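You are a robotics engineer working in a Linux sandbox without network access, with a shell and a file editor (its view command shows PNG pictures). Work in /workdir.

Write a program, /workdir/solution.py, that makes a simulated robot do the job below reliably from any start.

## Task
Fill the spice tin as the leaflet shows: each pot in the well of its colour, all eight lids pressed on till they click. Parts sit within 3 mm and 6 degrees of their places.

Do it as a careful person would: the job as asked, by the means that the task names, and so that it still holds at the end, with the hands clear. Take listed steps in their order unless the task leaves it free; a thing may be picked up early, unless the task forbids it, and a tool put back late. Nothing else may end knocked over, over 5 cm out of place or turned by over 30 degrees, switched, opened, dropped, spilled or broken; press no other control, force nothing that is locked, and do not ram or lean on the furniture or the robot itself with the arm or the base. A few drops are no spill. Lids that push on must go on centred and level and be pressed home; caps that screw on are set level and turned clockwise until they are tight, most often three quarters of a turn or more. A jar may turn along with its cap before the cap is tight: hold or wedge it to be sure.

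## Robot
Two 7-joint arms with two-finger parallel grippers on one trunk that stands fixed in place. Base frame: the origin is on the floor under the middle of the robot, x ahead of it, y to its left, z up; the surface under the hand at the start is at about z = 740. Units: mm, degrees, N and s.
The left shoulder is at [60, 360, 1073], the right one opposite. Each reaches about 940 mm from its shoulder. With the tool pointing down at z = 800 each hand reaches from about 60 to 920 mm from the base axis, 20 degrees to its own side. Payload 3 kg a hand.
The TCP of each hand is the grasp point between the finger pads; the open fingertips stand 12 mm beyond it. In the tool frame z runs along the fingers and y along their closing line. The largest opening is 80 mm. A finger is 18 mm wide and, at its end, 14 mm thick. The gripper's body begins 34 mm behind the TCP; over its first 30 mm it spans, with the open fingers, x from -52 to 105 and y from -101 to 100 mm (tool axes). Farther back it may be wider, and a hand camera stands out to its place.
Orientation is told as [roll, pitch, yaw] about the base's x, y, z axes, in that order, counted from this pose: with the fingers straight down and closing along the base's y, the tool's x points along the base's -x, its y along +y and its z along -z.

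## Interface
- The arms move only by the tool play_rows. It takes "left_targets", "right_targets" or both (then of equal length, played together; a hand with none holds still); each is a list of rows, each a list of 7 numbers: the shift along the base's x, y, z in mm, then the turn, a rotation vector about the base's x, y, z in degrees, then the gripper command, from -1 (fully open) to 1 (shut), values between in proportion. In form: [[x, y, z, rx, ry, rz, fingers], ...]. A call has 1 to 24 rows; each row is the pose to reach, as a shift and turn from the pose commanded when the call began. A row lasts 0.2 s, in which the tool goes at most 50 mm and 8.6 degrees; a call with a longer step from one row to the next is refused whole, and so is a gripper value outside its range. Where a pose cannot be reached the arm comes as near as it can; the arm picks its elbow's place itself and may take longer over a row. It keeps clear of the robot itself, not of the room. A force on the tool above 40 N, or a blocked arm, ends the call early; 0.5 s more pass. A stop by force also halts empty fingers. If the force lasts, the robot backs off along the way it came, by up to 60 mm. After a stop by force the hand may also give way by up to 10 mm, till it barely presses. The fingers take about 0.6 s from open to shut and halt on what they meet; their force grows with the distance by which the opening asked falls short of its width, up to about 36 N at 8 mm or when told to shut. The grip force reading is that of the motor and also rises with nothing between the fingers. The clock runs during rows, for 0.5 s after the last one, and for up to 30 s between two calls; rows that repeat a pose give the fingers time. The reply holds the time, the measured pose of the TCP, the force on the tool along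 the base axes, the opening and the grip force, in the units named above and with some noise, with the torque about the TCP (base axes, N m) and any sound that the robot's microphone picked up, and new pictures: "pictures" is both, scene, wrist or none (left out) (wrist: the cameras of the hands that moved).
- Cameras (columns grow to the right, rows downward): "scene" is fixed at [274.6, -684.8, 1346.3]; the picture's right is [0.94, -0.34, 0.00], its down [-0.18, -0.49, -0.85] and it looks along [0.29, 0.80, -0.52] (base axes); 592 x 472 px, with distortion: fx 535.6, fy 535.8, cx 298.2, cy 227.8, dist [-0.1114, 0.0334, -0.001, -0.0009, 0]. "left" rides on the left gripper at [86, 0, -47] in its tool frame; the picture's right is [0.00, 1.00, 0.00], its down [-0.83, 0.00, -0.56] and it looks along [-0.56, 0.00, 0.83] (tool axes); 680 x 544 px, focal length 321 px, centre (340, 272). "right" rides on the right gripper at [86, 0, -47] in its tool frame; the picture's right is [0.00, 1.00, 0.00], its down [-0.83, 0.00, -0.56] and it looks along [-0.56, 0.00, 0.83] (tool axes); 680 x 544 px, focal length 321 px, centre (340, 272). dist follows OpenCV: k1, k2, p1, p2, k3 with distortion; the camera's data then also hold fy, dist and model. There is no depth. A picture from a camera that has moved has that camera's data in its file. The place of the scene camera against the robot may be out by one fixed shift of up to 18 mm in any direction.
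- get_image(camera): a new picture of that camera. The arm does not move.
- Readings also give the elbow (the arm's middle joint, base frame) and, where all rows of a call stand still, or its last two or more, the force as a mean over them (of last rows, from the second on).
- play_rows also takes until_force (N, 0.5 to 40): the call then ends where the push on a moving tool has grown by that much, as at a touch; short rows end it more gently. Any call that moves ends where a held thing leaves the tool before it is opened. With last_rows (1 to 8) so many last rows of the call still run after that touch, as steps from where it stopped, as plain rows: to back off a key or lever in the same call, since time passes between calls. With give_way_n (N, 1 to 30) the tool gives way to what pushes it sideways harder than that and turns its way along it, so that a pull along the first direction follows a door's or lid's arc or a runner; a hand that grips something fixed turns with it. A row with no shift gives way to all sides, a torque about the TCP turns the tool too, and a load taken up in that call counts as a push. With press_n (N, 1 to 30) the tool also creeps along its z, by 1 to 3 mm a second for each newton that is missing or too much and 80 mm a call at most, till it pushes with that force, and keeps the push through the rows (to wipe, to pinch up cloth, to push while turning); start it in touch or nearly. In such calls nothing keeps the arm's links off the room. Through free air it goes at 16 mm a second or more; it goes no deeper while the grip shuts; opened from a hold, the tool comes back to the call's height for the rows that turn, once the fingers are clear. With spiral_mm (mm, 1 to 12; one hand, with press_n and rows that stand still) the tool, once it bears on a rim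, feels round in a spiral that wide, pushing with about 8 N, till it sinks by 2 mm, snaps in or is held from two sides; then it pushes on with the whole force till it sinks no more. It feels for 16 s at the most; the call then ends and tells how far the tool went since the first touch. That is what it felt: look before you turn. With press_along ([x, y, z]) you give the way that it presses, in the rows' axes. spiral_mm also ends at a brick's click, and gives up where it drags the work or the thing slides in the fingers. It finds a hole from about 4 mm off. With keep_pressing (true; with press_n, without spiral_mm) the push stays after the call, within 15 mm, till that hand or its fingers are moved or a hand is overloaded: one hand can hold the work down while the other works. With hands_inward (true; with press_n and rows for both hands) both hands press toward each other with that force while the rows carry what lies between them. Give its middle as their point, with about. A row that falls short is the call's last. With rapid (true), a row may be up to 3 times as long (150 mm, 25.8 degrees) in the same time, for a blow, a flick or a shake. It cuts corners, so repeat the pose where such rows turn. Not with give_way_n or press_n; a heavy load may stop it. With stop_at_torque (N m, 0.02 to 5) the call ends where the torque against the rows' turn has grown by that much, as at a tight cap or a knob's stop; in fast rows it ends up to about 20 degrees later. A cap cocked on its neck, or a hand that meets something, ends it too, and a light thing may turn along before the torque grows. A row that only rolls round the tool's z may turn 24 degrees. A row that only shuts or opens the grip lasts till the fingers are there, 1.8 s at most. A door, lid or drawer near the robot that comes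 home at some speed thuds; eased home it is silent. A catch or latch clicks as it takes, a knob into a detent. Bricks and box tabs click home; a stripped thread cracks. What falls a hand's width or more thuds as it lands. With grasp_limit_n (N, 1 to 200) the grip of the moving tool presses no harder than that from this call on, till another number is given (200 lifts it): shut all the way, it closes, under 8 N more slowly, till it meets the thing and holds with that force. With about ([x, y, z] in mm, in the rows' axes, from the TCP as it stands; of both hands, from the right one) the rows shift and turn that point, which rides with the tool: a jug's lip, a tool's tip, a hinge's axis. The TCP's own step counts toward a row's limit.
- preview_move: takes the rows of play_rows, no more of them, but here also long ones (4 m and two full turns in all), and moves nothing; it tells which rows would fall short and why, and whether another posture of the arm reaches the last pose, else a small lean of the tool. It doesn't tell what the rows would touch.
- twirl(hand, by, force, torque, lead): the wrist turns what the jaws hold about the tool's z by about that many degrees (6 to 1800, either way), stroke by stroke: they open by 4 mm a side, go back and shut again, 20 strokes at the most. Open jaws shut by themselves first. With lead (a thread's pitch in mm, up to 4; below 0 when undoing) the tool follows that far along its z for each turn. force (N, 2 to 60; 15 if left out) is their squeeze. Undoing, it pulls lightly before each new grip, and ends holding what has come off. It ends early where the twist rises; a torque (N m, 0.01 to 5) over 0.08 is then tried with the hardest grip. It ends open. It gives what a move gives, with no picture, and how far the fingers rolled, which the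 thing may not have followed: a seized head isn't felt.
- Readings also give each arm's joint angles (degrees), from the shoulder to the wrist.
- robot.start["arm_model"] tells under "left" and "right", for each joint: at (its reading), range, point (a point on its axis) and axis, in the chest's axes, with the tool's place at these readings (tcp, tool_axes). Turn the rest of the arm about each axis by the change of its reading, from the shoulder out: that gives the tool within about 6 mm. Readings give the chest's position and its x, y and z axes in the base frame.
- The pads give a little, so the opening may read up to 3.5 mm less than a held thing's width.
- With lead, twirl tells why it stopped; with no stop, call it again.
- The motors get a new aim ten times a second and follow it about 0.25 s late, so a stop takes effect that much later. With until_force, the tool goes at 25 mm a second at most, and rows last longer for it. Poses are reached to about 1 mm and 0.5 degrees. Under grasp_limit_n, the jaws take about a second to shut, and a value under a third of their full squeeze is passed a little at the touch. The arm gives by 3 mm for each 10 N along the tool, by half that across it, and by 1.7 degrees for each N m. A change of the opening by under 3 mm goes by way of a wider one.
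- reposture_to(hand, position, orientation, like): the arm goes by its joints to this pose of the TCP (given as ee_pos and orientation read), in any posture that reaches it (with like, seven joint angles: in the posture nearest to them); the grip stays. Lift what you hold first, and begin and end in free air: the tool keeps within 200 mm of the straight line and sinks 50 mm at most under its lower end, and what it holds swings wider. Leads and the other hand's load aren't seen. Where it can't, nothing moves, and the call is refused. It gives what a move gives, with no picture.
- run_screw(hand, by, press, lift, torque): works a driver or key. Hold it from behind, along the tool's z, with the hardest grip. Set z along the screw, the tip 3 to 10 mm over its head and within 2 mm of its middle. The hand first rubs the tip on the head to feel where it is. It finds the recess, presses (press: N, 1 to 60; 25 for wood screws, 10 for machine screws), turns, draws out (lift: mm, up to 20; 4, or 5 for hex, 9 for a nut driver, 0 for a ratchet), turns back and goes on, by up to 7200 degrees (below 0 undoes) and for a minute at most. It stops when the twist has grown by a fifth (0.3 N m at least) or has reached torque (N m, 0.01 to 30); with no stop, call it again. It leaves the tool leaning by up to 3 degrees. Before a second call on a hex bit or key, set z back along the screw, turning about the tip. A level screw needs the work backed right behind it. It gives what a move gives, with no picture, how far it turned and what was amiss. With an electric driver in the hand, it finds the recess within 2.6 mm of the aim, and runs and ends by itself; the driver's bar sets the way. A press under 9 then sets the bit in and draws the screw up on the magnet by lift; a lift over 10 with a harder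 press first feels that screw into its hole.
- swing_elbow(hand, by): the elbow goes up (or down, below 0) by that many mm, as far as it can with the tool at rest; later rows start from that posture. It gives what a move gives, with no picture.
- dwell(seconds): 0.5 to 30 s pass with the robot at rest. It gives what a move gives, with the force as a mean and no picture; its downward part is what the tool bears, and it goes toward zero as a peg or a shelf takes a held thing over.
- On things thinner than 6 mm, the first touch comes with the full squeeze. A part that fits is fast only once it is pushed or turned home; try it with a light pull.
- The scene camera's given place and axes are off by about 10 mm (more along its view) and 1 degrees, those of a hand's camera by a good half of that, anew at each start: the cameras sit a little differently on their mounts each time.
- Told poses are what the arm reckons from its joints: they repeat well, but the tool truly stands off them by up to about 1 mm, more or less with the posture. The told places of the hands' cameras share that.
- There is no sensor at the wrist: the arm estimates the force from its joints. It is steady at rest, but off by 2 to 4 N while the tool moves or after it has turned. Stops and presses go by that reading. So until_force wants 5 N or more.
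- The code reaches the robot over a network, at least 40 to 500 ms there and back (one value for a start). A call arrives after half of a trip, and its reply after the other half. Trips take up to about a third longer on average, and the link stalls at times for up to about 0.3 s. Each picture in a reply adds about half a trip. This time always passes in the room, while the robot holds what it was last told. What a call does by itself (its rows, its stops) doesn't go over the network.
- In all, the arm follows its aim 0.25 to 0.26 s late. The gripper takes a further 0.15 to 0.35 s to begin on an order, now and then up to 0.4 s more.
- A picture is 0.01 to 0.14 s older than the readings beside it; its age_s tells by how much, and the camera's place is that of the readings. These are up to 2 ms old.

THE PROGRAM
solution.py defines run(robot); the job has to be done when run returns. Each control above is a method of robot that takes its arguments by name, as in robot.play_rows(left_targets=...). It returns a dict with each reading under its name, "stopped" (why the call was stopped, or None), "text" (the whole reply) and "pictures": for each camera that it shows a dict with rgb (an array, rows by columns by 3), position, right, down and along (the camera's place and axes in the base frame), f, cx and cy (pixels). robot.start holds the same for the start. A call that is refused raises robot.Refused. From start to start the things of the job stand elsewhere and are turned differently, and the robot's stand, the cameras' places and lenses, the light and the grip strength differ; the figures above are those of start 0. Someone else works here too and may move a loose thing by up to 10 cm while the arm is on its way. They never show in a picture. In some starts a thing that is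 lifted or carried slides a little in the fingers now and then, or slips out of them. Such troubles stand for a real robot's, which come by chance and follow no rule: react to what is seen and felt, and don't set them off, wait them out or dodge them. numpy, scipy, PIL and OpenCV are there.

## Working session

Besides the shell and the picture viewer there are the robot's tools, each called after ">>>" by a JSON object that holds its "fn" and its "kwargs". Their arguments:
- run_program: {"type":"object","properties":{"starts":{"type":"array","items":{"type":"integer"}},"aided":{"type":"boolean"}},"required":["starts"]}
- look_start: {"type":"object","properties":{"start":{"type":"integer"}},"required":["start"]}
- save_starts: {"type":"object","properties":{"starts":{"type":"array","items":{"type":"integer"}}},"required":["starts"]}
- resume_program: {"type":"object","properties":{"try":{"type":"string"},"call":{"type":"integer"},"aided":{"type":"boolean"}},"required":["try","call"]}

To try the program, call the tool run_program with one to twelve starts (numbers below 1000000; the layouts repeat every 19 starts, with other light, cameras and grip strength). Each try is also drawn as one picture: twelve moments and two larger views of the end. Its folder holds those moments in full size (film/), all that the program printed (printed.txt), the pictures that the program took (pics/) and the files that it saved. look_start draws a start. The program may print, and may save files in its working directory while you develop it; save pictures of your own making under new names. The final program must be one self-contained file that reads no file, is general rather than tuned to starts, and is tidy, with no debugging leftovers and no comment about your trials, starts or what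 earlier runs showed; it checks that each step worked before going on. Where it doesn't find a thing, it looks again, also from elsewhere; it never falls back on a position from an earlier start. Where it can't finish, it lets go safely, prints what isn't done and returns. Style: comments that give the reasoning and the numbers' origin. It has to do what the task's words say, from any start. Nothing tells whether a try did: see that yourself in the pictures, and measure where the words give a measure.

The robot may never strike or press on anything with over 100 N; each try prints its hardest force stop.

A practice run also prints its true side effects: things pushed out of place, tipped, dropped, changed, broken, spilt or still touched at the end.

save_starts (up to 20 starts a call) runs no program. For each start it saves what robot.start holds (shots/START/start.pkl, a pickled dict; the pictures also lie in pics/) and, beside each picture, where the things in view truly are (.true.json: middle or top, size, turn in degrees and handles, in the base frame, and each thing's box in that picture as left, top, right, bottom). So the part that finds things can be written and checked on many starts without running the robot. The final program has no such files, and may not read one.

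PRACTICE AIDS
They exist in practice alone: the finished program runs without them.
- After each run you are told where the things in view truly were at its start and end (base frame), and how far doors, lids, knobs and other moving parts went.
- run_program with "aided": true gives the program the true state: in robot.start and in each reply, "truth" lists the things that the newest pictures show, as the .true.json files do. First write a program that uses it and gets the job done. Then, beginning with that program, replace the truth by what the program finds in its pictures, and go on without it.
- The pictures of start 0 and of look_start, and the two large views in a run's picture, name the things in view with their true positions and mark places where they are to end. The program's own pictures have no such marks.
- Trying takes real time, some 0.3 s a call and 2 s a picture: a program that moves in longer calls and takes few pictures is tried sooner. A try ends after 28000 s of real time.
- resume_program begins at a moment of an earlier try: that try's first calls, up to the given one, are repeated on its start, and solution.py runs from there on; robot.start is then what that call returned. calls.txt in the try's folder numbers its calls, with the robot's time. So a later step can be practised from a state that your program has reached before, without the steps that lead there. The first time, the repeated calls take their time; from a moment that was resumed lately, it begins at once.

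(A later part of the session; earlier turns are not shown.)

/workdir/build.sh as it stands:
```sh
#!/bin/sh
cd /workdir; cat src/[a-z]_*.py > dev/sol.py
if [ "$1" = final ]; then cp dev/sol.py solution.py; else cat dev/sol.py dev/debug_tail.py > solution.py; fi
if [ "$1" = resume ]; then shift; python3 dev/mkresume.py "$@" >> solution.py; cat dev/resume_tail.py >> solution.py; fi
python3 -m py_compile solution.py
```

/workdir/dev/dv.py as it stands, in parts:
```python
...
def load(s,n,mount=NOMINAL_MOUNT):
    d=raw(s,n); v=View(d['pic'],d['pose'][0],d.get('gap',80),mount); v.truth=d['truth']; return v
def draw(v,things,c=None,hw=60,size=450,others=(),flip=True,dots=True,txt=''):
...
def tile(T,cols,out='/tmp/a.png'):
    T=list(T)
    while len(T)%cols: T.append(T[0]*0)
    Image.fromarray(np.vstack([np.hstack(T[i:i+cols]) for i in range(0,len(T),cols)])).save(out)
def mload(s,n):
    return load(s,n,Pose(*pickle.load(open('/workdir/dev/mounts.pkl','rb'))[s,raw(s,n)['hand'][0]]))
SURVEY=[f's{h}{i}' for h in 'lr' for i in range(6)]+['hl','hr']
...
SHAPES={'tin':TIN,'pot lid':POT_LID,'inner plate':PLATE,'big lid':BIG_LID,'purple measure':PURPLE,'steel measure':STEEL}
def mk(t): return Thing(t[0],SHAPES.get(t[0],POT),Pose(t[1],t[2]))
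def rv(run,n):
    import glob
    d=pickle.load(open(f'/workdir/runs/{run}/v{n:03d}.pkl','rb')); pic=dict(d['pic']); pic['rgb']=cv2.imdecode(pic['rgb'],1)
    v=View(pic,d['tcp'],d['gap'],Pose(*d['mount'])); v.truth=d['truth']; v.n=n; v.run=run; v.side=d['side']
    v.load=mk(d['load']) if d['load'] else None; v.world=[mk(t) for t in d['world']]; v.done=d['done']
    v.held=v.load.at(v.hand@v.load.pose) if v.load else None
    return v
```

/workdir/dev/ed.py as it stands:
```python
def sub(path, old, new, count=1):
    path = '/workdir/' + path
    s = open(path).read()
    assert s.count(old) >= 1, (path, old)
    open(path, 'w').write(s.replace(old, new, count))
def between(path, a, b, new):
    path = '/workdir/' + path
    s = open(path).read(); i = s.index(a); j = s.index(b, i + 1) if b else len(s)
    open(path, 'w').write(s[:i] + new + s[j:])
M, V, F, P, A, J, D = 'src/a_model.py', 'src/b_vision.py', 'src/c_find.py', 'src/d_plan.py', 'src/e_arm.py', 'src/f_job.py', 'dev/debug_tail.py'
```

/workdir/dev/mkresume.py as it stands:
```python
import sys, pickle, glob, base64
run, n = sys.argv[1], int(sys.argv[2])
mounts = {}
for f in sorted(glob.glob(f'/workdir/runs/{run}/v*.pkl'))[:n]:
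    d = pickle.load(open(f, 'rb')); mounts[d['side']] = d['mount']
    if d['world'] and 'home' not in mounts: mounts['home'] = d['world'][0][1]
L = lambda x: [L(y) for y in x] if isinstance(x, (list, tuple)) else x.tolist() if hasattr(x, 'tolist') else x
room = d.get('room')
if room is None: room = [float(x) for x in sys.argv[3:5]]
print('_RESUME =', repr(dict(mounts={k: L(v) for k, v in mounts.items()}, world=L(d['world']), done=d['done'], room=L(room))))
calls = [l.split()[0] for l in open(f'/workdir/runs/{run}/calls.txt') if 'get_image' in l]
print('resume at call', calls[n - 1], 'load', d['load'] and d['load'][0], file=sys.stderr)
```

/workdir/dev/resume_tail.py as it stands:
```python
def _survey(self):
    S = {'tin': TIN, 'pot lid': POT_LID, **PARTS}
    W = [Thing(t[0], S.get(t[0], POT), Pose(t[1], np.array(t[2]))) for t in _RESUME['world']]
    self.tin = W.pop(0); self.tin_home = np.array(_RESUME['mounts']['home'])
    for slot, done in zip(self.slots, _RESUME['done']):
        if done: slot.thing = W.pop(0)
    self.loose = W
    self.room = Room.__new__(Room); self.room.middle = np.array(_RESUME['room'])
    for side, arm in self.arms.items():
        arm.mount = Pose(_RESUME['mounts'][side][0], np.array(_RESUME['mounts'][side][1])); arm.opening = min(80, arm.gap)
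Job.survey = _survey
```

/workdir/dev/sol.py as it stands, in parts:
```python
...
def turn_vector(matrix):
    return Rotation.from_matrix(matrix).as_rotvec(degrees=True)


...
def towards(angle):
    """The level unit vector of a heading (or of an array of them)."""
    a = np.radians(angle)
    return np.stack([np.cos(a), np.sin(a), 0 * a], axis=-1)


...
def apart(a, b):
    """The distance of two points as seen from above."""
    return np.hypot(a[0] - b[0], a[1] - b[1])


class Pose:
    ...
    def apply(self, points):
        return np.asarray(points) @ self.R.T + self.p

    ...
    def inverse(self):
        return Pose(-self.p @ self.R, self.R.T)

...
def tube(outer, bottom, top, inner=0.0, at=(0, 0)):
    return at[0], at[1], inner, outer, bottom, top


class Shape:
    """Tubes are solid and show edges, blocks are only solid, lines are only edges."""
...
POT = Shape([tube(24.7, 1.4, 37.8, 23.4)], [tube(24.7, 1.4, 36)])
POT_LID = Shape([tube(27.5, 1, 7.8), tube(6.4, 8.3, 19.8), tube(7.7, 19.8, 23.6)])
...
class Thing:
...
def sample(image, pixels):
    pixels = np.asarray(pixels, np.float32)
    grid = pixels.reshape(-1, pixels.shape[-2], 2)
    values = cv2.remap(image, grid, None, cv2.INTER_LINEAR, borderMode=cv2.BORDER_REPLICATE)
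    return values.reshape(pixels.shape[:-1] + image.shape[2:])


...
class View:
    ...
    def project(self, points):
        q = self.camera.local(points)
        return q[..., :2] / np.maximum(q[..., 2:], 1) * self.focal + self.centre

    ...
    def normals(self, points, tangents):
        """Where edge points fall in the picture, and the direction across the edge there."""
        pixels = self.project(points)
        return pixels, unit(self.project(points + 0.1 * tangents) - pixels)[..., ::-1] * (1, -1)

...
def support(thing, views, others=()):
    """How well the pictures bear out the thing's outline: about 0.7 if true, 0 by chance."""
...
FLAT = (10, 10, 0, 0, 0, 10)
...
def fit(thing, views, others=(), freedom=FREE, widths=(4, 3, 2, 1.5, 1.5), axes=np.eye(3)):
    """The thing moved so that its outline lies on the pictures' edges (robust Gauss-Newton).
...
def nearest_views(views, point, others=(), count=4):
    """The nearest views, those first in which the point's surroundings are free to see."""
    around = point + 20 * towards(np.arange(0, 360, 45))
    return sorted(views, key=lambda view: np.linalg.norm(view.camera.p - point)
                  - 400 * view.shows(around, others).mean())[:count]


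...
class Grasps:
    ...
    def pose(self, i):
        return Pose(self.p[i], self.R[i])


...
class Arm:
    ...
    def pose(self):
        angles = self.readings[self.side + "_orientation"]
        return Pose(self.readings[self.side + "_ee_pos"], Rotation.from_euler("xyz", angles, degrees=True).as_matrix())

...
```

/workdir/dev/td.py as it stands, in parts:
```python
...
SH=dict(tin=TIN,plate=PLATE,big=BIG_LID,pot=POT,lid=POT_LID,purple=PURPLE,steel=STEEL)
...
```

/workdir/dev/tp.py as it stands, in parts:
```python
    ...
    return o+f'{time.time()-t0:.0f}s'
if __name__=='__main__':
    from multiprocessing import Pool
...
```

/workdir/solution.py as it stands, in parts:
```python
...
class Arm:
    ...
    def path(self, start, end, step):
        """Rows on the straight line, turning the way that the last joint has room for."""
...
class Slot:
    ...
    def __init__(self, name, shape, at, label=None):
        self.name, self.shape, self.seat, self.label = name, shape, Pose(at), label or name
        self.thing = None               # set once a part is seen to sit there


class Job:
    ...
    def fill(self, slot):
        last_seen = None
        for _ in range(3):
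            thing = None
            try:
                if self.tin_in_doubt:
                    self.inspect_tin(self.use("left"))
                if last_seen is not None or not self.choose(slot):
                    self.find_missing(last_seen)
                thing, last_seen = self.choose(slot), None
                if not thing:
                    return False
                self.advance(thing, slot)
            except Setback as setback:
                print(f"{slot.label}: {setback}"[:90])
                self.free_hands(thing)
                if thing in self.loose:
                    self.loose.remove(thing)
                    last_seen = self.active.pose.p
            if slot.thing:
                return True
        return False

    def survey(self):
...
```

```bash
cd /workdir; ls runs | tail -1; cut -c1-200 runs/013*/log.txt
```

```text
013_start0
[896] !! FIND [] (None,)
[899] END ['big lid'] cpu 0 pics 0
```

```bash
cd /workdir && tail -13 solution.py > /tmp/tail.py && python3 - <<'EOF'
import sys; sys.path.insert(0,'dev')
from ed import *
sub(J,'''            thing = None
            try:''','''            if slot.thing:
                break
            thing = None
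            try:''')
sub(J,'''            if slot.thing:
                return True
        return False
''','''        return slot.thing is not None
''')
EOF
./build.sh resume 012_start0 129 705.5 179; head -2 /tmp/tail.py; cat /tmp/tail.py >> solution.py
```

```text
Job.survey = _survey
_ft = Arm.feel_toresume at call 462 load None
```

>>> {"fn": "resume_program", "kwargs": {"try": "012_start0", "call": 462, "aided": true}}

```text
start 0: the program ran to its end; ended at 961 s after 39 calls; force stops 0; side effects: none; picture: runs/014_start0/film.png
truly, at the start (base frame, mm): round spice tin middle [735.0, 180.0, 790.0], turned -90.0 degrees; salt pot middle [591.0, 503.0, 771.0], turned 25.0 degrees; chilli pot middle [477.0, 57.0, 759.0], turned 161.0 degrees; turmeric pot middle [585.0, 259.0, 771.0], turned 87.0 degrees; mustard pot middle [661.0, 331.0, 771.0], turned 131.0 degrees; curry leaf pot middle [559.0, -243.0, 771.0], turned -158.0 degrees; dal pot middle [556.0, 601.0, 771.0], turned -78.0 degrees; cumin pot middle [643.0, 15.0, 771.0], turned -90.0 degrees; small steel measure middle [782.0, 332.0, 757.0], turned 0.0 degrees; purple measure middle [779.0, 28.0, 759.0], turned 0.0 degrees; notched inner plate middle [793.0, 586.0, 762.0], turned 37.0 degrees; pot lid middle [474.0, 356.0, 752.0], turned 172.0 degrees; pot lid middle [494.0, 269.0, 752.0], turned 3.0 degrees; pot lid middle [578.0, 373.0, 764.0], turned 99.0 degrees; pot lid middle [479.0, -34.0, 752.0], turned -112.0 degrees; pot lid middle [588.0, -154.0, 764.0], turned 3.0 degrees
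truly, at the end (base frame, mm): round spice tin middle [738.0, 179.0, 790.0], turned -90.0 degrees; big round lid middle [738.0, 179.0, 842.0], turned -60.0 degrees
```

```bash
cd /workdir; cut -c1-200 runs/014*/log.txt
```

```text
[896] PLAN big lid [ 660. -125.  752.] y4.0 t0.0 cost 1.3 left lean 0 w 30.0 
[903]   tin [1, 2] True 0.68 [736.3 179.6 751.4] y-90.4 t0.0 err [ 0.3 -0.4 -0.6] tilt 0.0/0 dyaw -0.4
[908]   recheck [3] True 0.78 [ 659.9 -125.1  752. ] y4.0 t0.0 err [-0.1 -1.1  0.5] tilt 0.0/0
[912]   recheck [4] True 0.55 [ 659.9 -124.9  752. ] y4.0 t0.0 err [-0.1 -0.9  0.5] tilt 0.0/0
[912]   recheck [4, 3] True 0.71 [ 659.9 -125.   752. ] y4.0 t0.0 err [-0.1 -1.   0.5] tilt 0.0/0
[918]   picked None (array([  0.2,  -0.3, -42.6]), array([-0.1,  0.1])) 28.5 [36 62  3 61 -3 56  0]
[924]   load 5 0.59 [ -0.3  -0.1 -43.4] axis [-0.2  0.2] gap 28.5 err [-0.3 -0.6 -0. ] tilt 0.5/0
[926]   load 6 0.59 [ -0.3  -0.1 -43.4] axis [-0.2  0.2] gap 28.5 err [-0.1 -0.6 -0.4] tilt 0.1/0
[933]    step 0 [736.2 179.1 820.4] [-3.3, 0.8, -0.7] [-0.03, 0.05, 0.02] False None
[934]    step 1 [736.3 179.2 820. ] [-4.8, 1.1, 2.2] [-0.01, 0.07, 0.03] False None
[936]    step 2 [736.5 179.2 819.9] [-4.1, 1.4, 3.4] [-0.09, -0.01, 0.03] False None
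[937]    step 3 [736.6 179.2 819.6] [-5.7, 1.6, 7.2] [-0.05, -0.03, 0.05] False None
[938]    step 4 [736.4 179.2 819.1] [-6.4, 2.2, 10.9] [-0.06, 0.07, 0.04] False None
[940]    step 5 [736.1 179.3 818.4] [-9.2, 3.0, 11.5] [-0.05, -0.01, 0.06] True None
[941]    step 6 [736.6 179.1 818.4] [-10.9, 4.3, 14.5] [-0.19, 0.06, 0.02] True None
[943]    step 7 [736.9 179.1 818.4] [-10.6, 4.0, 17.8] [-0.14, 0.11, 0.08] True None
[944]    step 8 [737.1 179.  818.4] [-12.2, 4.5, 21.4] [-0.17, 0.13, -0.01] True None
[946]    step 9 [737.4 179.  818.3] [-14.3, 5.7, 24.5] [-0.22, 0.08, 0.05] True None
[947]    step 10 [737.9 179.  818.2] [-13.3, 5.1, 27.2] [-0.15, 0.01, 0.0] True None
[948]    step 11 [738.6 178.8 817. ] [-13.6, 4.8, 30.3] [-0.11, -0.03, -0.01] True None
[950]    step 12 [739.1 178.5 816.1] [-11.8, 3.8, 30.9] [-0.09, -0.08, 0.0] True None
[951]    step 13 [739.5 178.3 815. ] [-12.4, 4.0, 33.8] [-0.12, 0.04, 0.03] True None
[956]   tin [7] False 0.00 [736.3 179.6 751.4] y-90.4 t0.0 err [-1.7  0.6 -0.6] tilt 0.0/0 dyaw -0.4
[956]   sits big lid 7 True [ 1.3 -0.9  1.3] tilt 0.5 sup 0.75 0.32 err [-0.4 -0.3  0.2] tilt 0.5/0
[961] END [] cpu 2 pics 7
```

```bash
cd /workdir && cat dev/opt.py | head -60; cat > /tmp/t.py <<'EOF'
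import sys; sys.path.insert(0,'/workdir/dev')
from dv import *
import glob
V=[]
for run in ('012_start0','012_start12'):
    N=len(glob.glob(f'/workdir/runs/{run}/v*.pkl'))
    prev=None
    for n in range(1,N+1):
        d=pickle.load(open(f'/workdir/runs/{run}/v{n:03d}.pkl','rb'))
        if d['load'] and d['load'][0]=='pot lid' and not prev: V.append((run,n))
        prev=d['load']
print(V)
T=[]
for run,n in (V[1],V[3],V[9]):
    v=rv(run,n+1); T.append(draw(v,[],v.held.middle,32,660,dots=False))
for run,n in (V[1],V[3],V[9]):
    v=rv(run,n-1); t=min(v.world,key=lambda t:apart(t.pose.p,v.hand.p)); T.append(draw(v,[t],t.middle,32,660,dots=False))
tile(T,3)
EOF
python3 /tmp/t.py
```

```text
from dv import *
from td import SH
import copy
D={k:[] for k in SH}
for s in (19,22,23,27,30,32,34):
    vs=[mload(s,n) for n in SURVEY+['t0','t1']]
    for n,p,Rm,q in pickle.load(open(f'found{s}.pkl','rb')):
        th=Thing('',SH[n],Pose(p,Rm)); D[n].append((th.pose,nearest_views(vs,th.middle)))
def opt(n,mk,x):
    x=np.array(x,float)
    f=lambda x:(lambda sh:np.mean([support(Thing('',sh,p),v) for p,v in D[n]]))(mk(*x))
    b=f(x); b0=b
    for st in (.8,.4,.2):
        D[n]=[(fit(Thing('',mk(*x),p),v,freedom=FLAT,widths=(2,1.5)).pose,v) for p,v in D[n]]; b=f(x)
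        for rep in range(3):
            for i in range(len(x)):
                for sg in (1,-1):
                    y=x.copy(); y[i]+=sg*st; c=f(y)
                    if c>b: x,b=y,c; break
    print(n,x,round(b0,3),round(b,3))
opt('pot',lambda r,b,t,i:Shape([tube(r,b,t,i)],[tube(r,b,35)]),[24.8,1.8,37.5,23.3])
opt('lid',lambda r,b,t,rs,rh,hb,ht:Shape([tube(r,b,t),tube(rs,8.3,19),tube(rh,hb,ht)]),[27.4,0,8.3,6.2,8,19,23.5])
[('012_start0', 70), ('012_start0', 75), ('012_start0', 80), ('012_start0', 85), ('012_start0', 90), ('012_start0', 95), ('012_start0', 100), ('012_start12', 67), ('012_start12', 72), ('012_start12', 77), ('012_start12', 82), ('012_start12', 87), ('012_start12', 92), ('012_start12', 97)]
```

View /tmp/a.png

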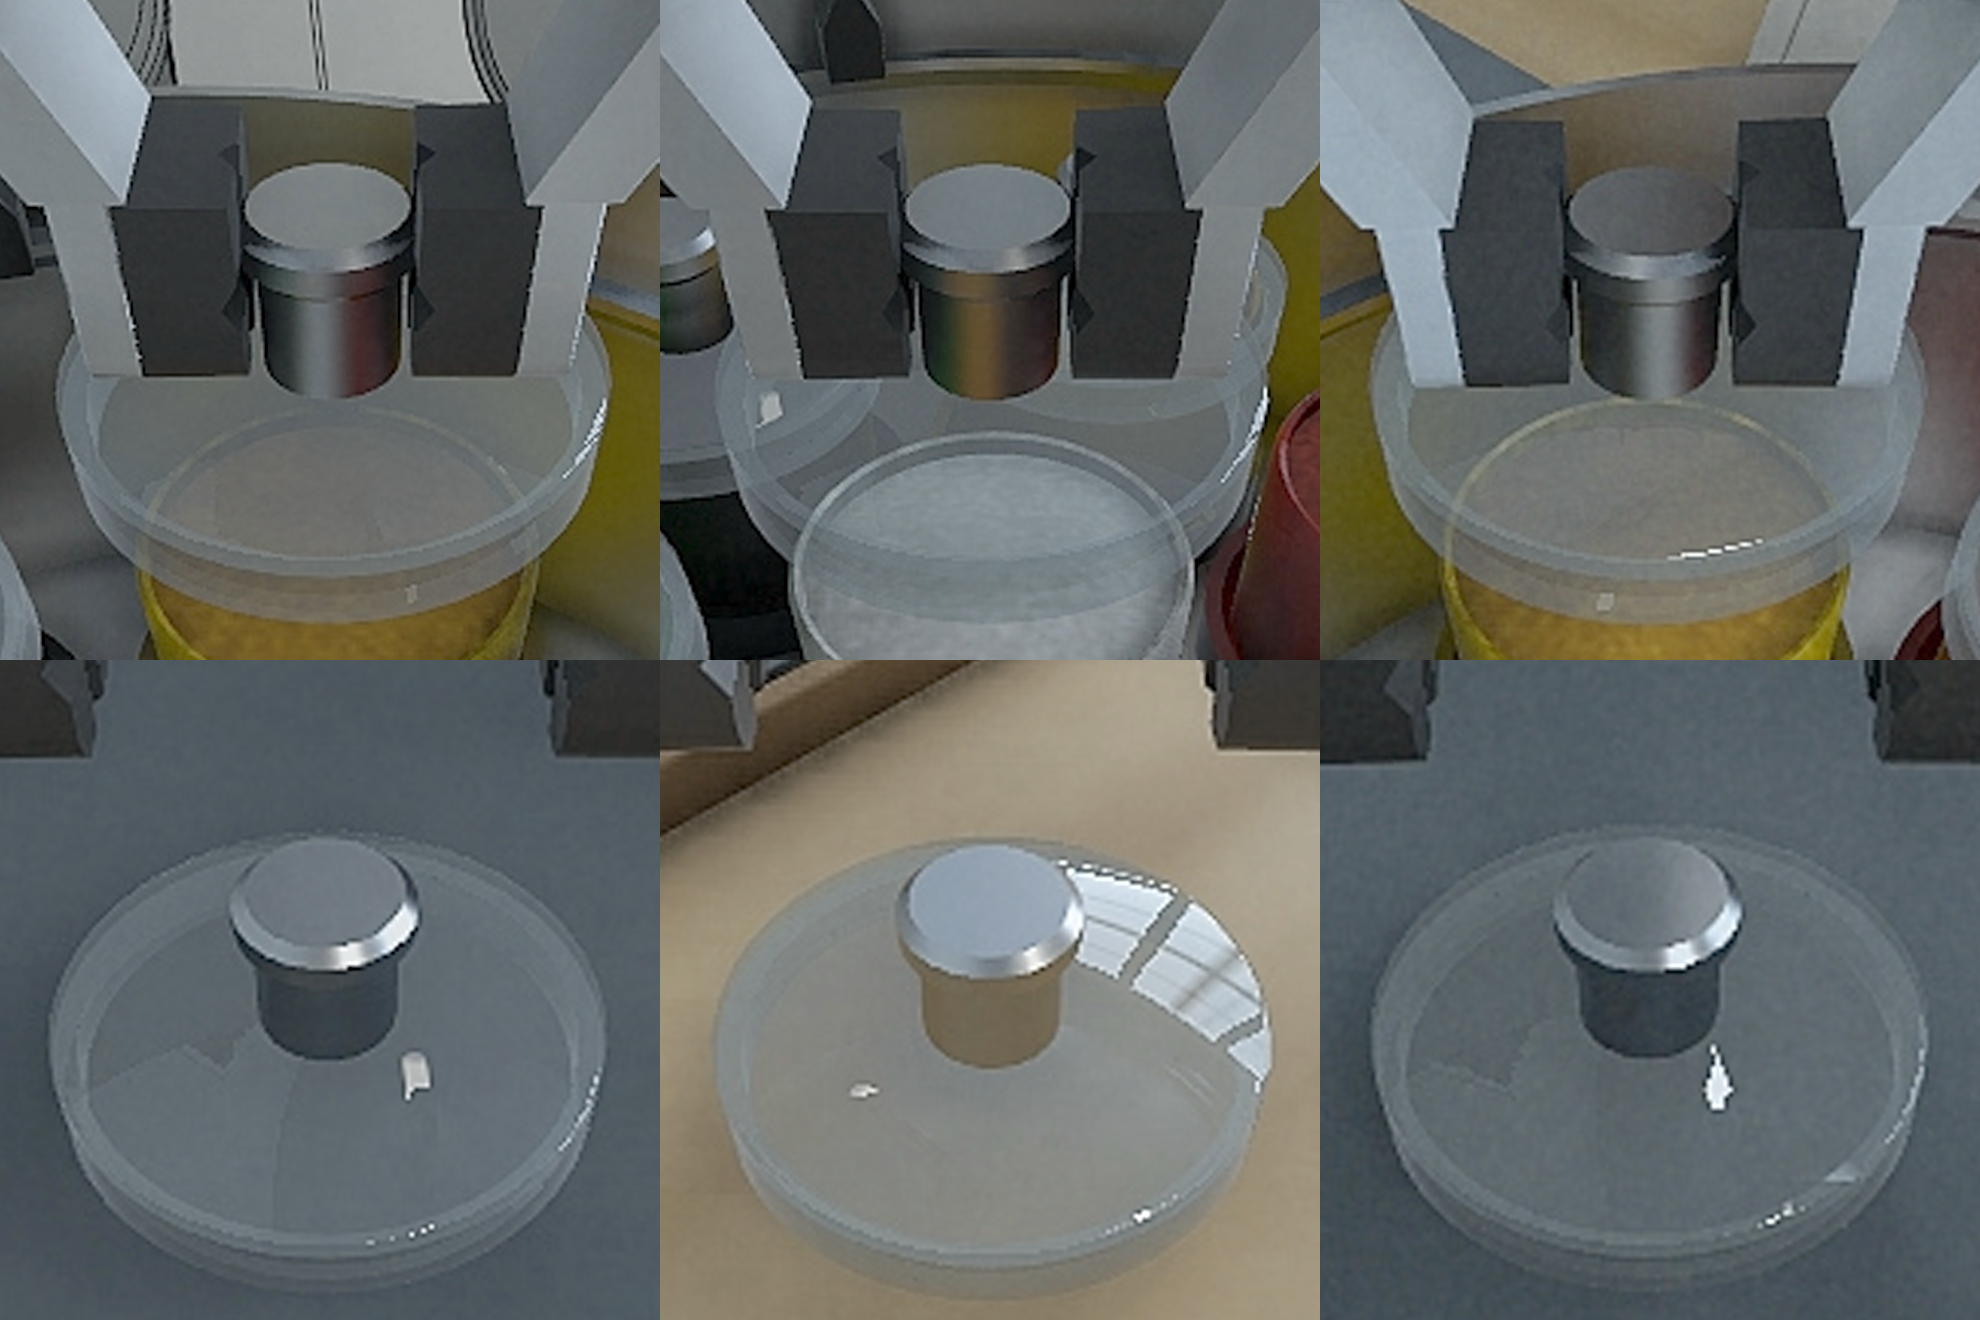

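```bash
cd /workdir && cat > dev/opt2.py <<'EOF'
from dv import *
import glob
def episodes(runs, test):
    E=[]
    for run in runs:
        N=len(glob.glob(f'/workdir/runs/{run}/v*.pkl')); prev=None
        for n in range(1,N):
            d=pickle.load(open(f'/workdir/runs/{run}/v{n:03d}.pkl','rb'))
            if d['load'] and not prev and test(d['load'][0]):
                a,b,c,e=[rv(run,k) for k in (n-2,n-1,n,n+1)]
                t=min([t for t in c.world if t.name==c.load.name],key=lambda t:apart(t.pose.p,b.hand.p))
                H=[v for v in (c,e) if v.load]
                for v in H: v.camera=v.hand.inverse()@v.camera; v.hand=Pose()
                E.append([t.pose,[a,b],c.load.pose,H,c.load.pose])
            prev=d['load']
    return E
def opt(E,mk,x):
    x=np.array(x,float)
    def f(x):
        sh=mk(*x); return np.mean([support(Thing('',sh,e[0]),e[1])+support(Thing('',sh,e[2]),e[3]) for e in E])/2
    b0=f(x)
    for st in (.6,.3,.3,.15):
        sh=mk(*x)
        for e in E:
            e[0]=fit(Thing('',sh,e[0]),e[1],freedom=FLAT,widths=(2,1.5)).pose
            e[2]=fit(Thing('',sh,e[4]),e[3],freedom=(3,1,.05,0,0,0),widths=(3,2,1.5)).pose
        b=f(x)
        for rep in range(2):
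            for i in range(len(x)):
                for sg in (1,-1):
                    y=x.copy(); y[i]+=sg*st; c=f(y)
                    if c>b: x,b=y,c; break
    print(x,round(b0,3),round(b,3)); return mk(*x)
def report(E,sh):
    D=[]
    for e in E:
        for v in e[3]:
            h=fit(Thing('',sh,e[4]),[v],(),(3,.3,3,.3,5,.3),(8,6,4,3,2,2))
            D.append(np.r_[h.pose.p-e[4].p,turn_vector(h.pose.R@e[4].R.T)[:2],support(h,[v]),support(Thing('',sh,e[4]),[v])])
    D=np.array(D); print('mean',D.mean(0),'\nstd ',D.std(0),'\nmin ',D.min(0),'\nmax ',D.max(0))
if __name__=='__main__':
    E=episodes(['012_start0','012_start12'],lambda n:n=='pot lid')
    report(E,POT_LID)
    sh=opt(E,lambda r,b,t,i,rs,sb,rh,hb,ht,rc,ct:Shape([tube(r,b,t,i),tube(rs,sb,19.8),tube(rh,hb,ht),tube(rc,21,ct)]),[27.5,.5,7.6,25,6.5,8.3,8,20,23,7,24])
    report(E,sh)
    E=episodes(['012_start0','012_start12'],lambda n:n not in SHAPES)
    report(E,POT)
    sh=opt(E,lambda r,b,t,i:Shape([tube(r,b,t,i)],[tube(r,b,36)]),[24.7,1.4,37.8,23.4])
    report(E,sh)
EOF
cd dev && time python3 opt2.py
```

```text
mean [-0.31  0.11  0.69 -0.01 -1.89  0.47  0.36] 
std  [0.5  0.44 0.4  0.1  2.15 0.04 0.09] 
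min  [-1.54 -0.85  0.18 -0.23 -5.    0.37  0.16] 
max  [0.64 0.72 1.91 0.14 2.25 0.56 0.53]
[27.65  0.65  8.65 27.1   6.5   8.75  8.6  20.6  23.    7.   24.15] 0.494 0.655
mean [-0.01  0.15  0.14 -0.   -0.52  0.57  0.46] 
std  [0.28 0.43 0.27 0.14 0.25 0.05 0.1 ] 
min  [-0.8  -0.8  -0.29 -0.28 -1.21  0.46  0.32] 
max  [ 0.41  0.8   1.12  0.24 -0.04  0.65  0.63]
mean [ 0.31  0.06 -0.2  -0.01  0.38  0.53  0.49] 
std  [0.64 0.24 0.47 0.12 0.48 0.08 0.1 ] 
min  [-1.39 -0.61 -1.42 -0.3  -0.64  0.35  0.22] 
max  [2.17 0.43 0.78 0.2  1.21 0.63 0.64]
[24.25  1.1  37.8  23.4 ] 0.634 0.672
mean [-0.25  0.05  0.12 -0.02  0.45  0.54  0.52] 
std  [0.95 0.22 0.53 0.11 0.6  0.09 0.09] 
min  [-2.44 -0.61 -1.23 -0.41 -1.08  0.3   0.27] 
max  [2.64 0.45 1.44 0.15 1.46 0.69 0.69]
real	0m9.871s
user	0m9.546s
sys	0m0.936s
```

```bash
cd /workdir/dev && cat > /tmp/t.py <<'EOF'
import sys; sys.path.insert(0,'/workdir/dev')
from opt2 import *
def rzmap(E,rs,zs,shape):
    M=np.zeros((len(zs),len(rs))); C=M+1e-3
    ang=np.arange(0,360,6)
    P=(rs[None,:,None,None]*towards(ang)[None,None]+zs[:,None,None,None]*Z).reshape(-1,len(ang),3)
    Tn=np.broadcast_to(towards(ang+90),P.shape)
    for e in E:
        for pose,vs in ((e[0],e[1]),(e[2],e[3])):
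            for v in vs:
                W=pose.apply(P); ok=sample(v.free,v.project(W))>0
                px,nr=v.normals(W,Tn@pose.R.T)
                g=lambda s:np.linalg.norm(sample(v.image,px+nr*(s+.5))-sample(v.image,px+nr*(s-.5)),axis=-1)
                a,b,c=g(-.7),g(0),g(.7)
                M+=(((b>a)&(b>c))*b**2/(b**2+9)*ok).sum(1).reshape(M.shape); C+=ok.sum(1).reshape(M.shape)
    return M/C
def show(M,rs,zs):
    im=cv2.applyColorMap(np.uint8(np.clip((M-M.min())/(M.max()-M.min()),0,1)*255),cv2.COLORMAP_TURBO)[::-1,:,::-1]
    im=cv2.resize(im,(500,700),interpolation=cv2.INTER_CUBIC)
    for r in range(int(rs[0])+1,int(rs[-1])+1): x=int((r-rs[0]+.05)/(rs[-1]-rs[0]+.1)*500); cv2.line(im,(x,0),(x,700),(0,0,0)); cv2.putText(im,str(r),(x,690),0,.45,(255,255,255))
    for z in range(int(zs[0])+1,int(zs[-1])+1): y=700-int((z-zs[0]+.05)/(zs[-1]-zs[0]+.1)*700); cv2.line(im,(0,y),(500,y),(0,0,0)); cv2.putText(im,str(z),(2,y),0,.45,(255,255,255))
    return im
T=[]
E=episodes(['012_start0','012_start12'],lambda n:n=='pot lid')
sh=Shape([tube(27.6,.6,8.4),tube(6.5,8.7,19.8),tube(8.4,20.5,23),tube(7,21,24.1)])
for e in E:
    e[0]=fit(Thing('',sh,e[0]),e[1],freedom=FLAT,widths=(2,1.5)).pose
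    e[2]=fit(Thing('',sh,e[4]),e[3],freedom=(3,1,.5,0,0,0),widths=(3,2,1.5)).pose
for rs,zs in ((np.arange(21,31,.1),np.arange(-3,11,.1)),(np.arange(3,13,.1),np.arange(6,27,.1))): T.append(show(rzmap(E,rs,zs,sh),rs,zs))
E=episodes(['012_start0','012_start12'],lambda n:n not in SHAPES)
for e in E: e[2]=fit(Thing('',POT,e[4]),e[3],freedom=(3,1,.5,0,0,0),widths=(3,2,1.5)).pose
for rs,zs in ((np.arange(18,28,.1),np.arange(28,42,.1)),(np.arange(18,28,.1),np.arange(-4,10,.1))): T.append(show(rzmap(E,rs,zs,sh),rs,zs))
tile(T,4)
EOF
python3 /tmp/t.py
```

```text
(no output)
```

View /tmp/a.png

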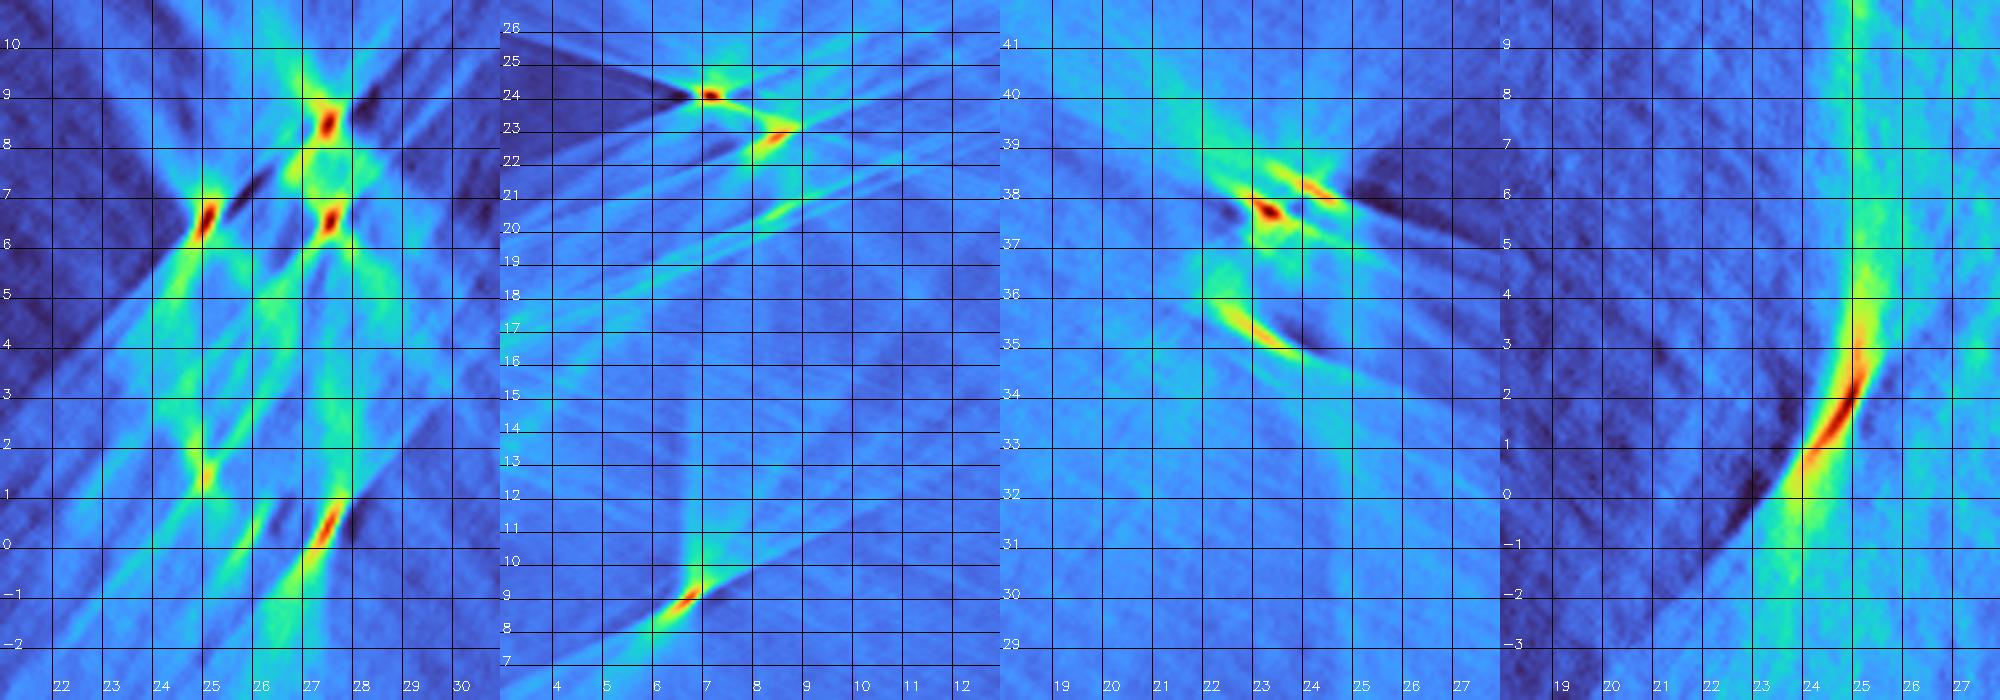

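```bash
cd /workdir/dev && cat > /tmp/t.py <<'EOF'
import sys; sys.path.insert(0,'/workdir/dev')
from opt2 import *
from td import SH
D={k:[] for k in SH}
for s in (19,22,23,27,30,32,34):
    vs=[mload(s,n) for n in SURVEY+['t0','t1']]
    for n,p,Rm,q in pickle.load(open(f'/workdir/dev/found{s}.pkl','rb')):
        th=Thing('',SH[n],Pose(p,Rm)); D[n].append((th.pose,nearest_views(vs,th.middle)))
def far(n,sh):
    S=[support(fit(Thing('',sh,p),v,freedom=FLAT),v) for p,v in D[n]]; print('far',np.mean(S).round(3),np.percentile(S,[0,10]))
def near(E,sh):
    S=[];d=[]
    for e in E:
        a=fit(Thing('',sh,e[0]),e[1][:1],freedom=FLAT); b=fit(Thing('',sh,e[0]),e[1][1:],freedom=FLAT); S.append([support(a,e[1][:1]),support(b,e[1][1:])]); d.append(apart(a.pose.p,b.pose.p))
    print('near',np.mean(S,0),np.min(S,0),np.mean(d).round(2),np.max(d).round(2))
E=episodes(['012_start0','012_start12'],lambda n:n=='pot lid')
knob=[tube(6.8,9,20.6),tube(8.5,20.6,22.9),tube(7.1,21,24.1)]
for sh in (POT_LID,Shape([tube(27.5,.4,8.5)]+knob),Shape([tube(27.5,.4,8.5,27),tube(25.1,1.4,6.5)]+knob),Shape([tube(27.5,.4,6.5,25.1),tube(27.5,6.5,8.5,27.2)]+knob)):
    print(); report(E,sh); far('lid',sh); near(E,sh)
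E=episodes(['012_start0','012_start12'],lambda n:n not in SHAPES)
for sh in (POT,Shape([tube(24.8,1.7,37.8,23.3)],[tube(24.7,1.4,35.3)]),Shape([tube(24.7,1.6,37.9,23.2),tube(23.2,30,35.3)],[tube(24.7,1.4,35)])):
    print(); report(E,sh); far('pot',sh); near(E,sh)
EOF
python3 /tmp/t.py
```

```text
mean [-0.31  0.11  0.69 -0.01 -1.89  0.47  0.36] 
std  [0.5  0.44 0.4  0.1  2.15 0.04 0.09] 
min  [-1.54 -0.85  0.18 -0.23 -5.    0.37  0.16] 
max  [0.64 0.72 1.91 0.14 2.25 0.56 0.53]
far 0.712 [0.58 0.66]
near [0.63 0.5 ] [0.55 0.43] 0.4 0.72

mean [-0.03  0.15  0.15 -0.01 -0.46  0.59  0.46] 
std  [0.23 0.47 0.2  0.2  0.11 0.05 0.11] 
min  [-0.62 -0.88 -0.25 -0.43 -0.73  0.47  0.28] 
max  [ 0.31  0.95  0.47  0.28 -0.2   0.67  0.65]
far 0.703 [0.61 0.65]
near [0.68 0.65] [0.63 0.62] 0.34 0.59

mean [-0.04  0.16  0.17 -0.02 -0.46  0.56  0.45] 
std  [0.25 0.47 0.18 0.21 0.32 0.05 0.1 ] 
min  [-0.68 -0.87 -0.12 -0.48 -1.47  0.43  0.32] 
max  [0.38 0.83 0.48 0.29 0.34 0.65 0.62]
far 0.668 [0.59 0.61]
near [0.66 0.61] [0.61 0.57] 0.34 0.63

mean [-0.17  0.16  0.23 -0.01 -0.33  0.61  0.49] 
std  [0.24 0.5  0.21 0.3  0.18 0.06 0.11] 
min  [-0.73 -0.93 -0.2  -0.57 -0.71  0.52  0.33] 
max  [0.23 0.96 0.61 0.57 0.25 0.71 0.69]
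far 0.733 [0.64 0.69]
near [0.72 0.66] [0.68 0.62] 0.37 0.62

mean [ 0.31  0.06 -0.2  -0.01  0.38  0.53  0.49] 
std  [0.64 0.24 0.47 0.12 0.48 0.08 0.1 ] 
min  [-1.39 -0.61 -1.42 -0.3  -0.64  0.35  0.22] 
max  [2.17 0.43 0.78 0.2  1.21 0.63 0.64]
far 0.784 [0.69 0.72]
near [0.66 0.64] [0.52 0.47] 0.35 1.25

mean [ 0.23  0.05 -0.15  0.03  0.27  0.53  0.49] 
std  [0.56 0.26 0.48 0.1  0.53 0.08 0.1 ] 
min  [-1.16 -0.66 -1.24 -0.22 -0.75  0.34  0.19] 
max  [1.73 0.45 0.93 0.25 1.25 0.64 0.63]
far 0.777 [0.68 0.72]
near [0.66 0.63] [0.53 0.46] 0.43 1.23

mean [ 0.23  0.09 -0.38  0.02  0.32  0.59  0.5 ] 
std  [0.38 0.26 0.2  0.07 0.59 0.07 0.1 ] 
min  [-0.58 -0.67 -0.91 -0.1  -0.41  0.41  0.18] 
max  [0.91 0.46 0.04 0.18 1.29 0.66 0.62]
far 0.766 [0.66 0.69]
near [0.7  0.67] [0.58 0.54] 0.44 1.11
```

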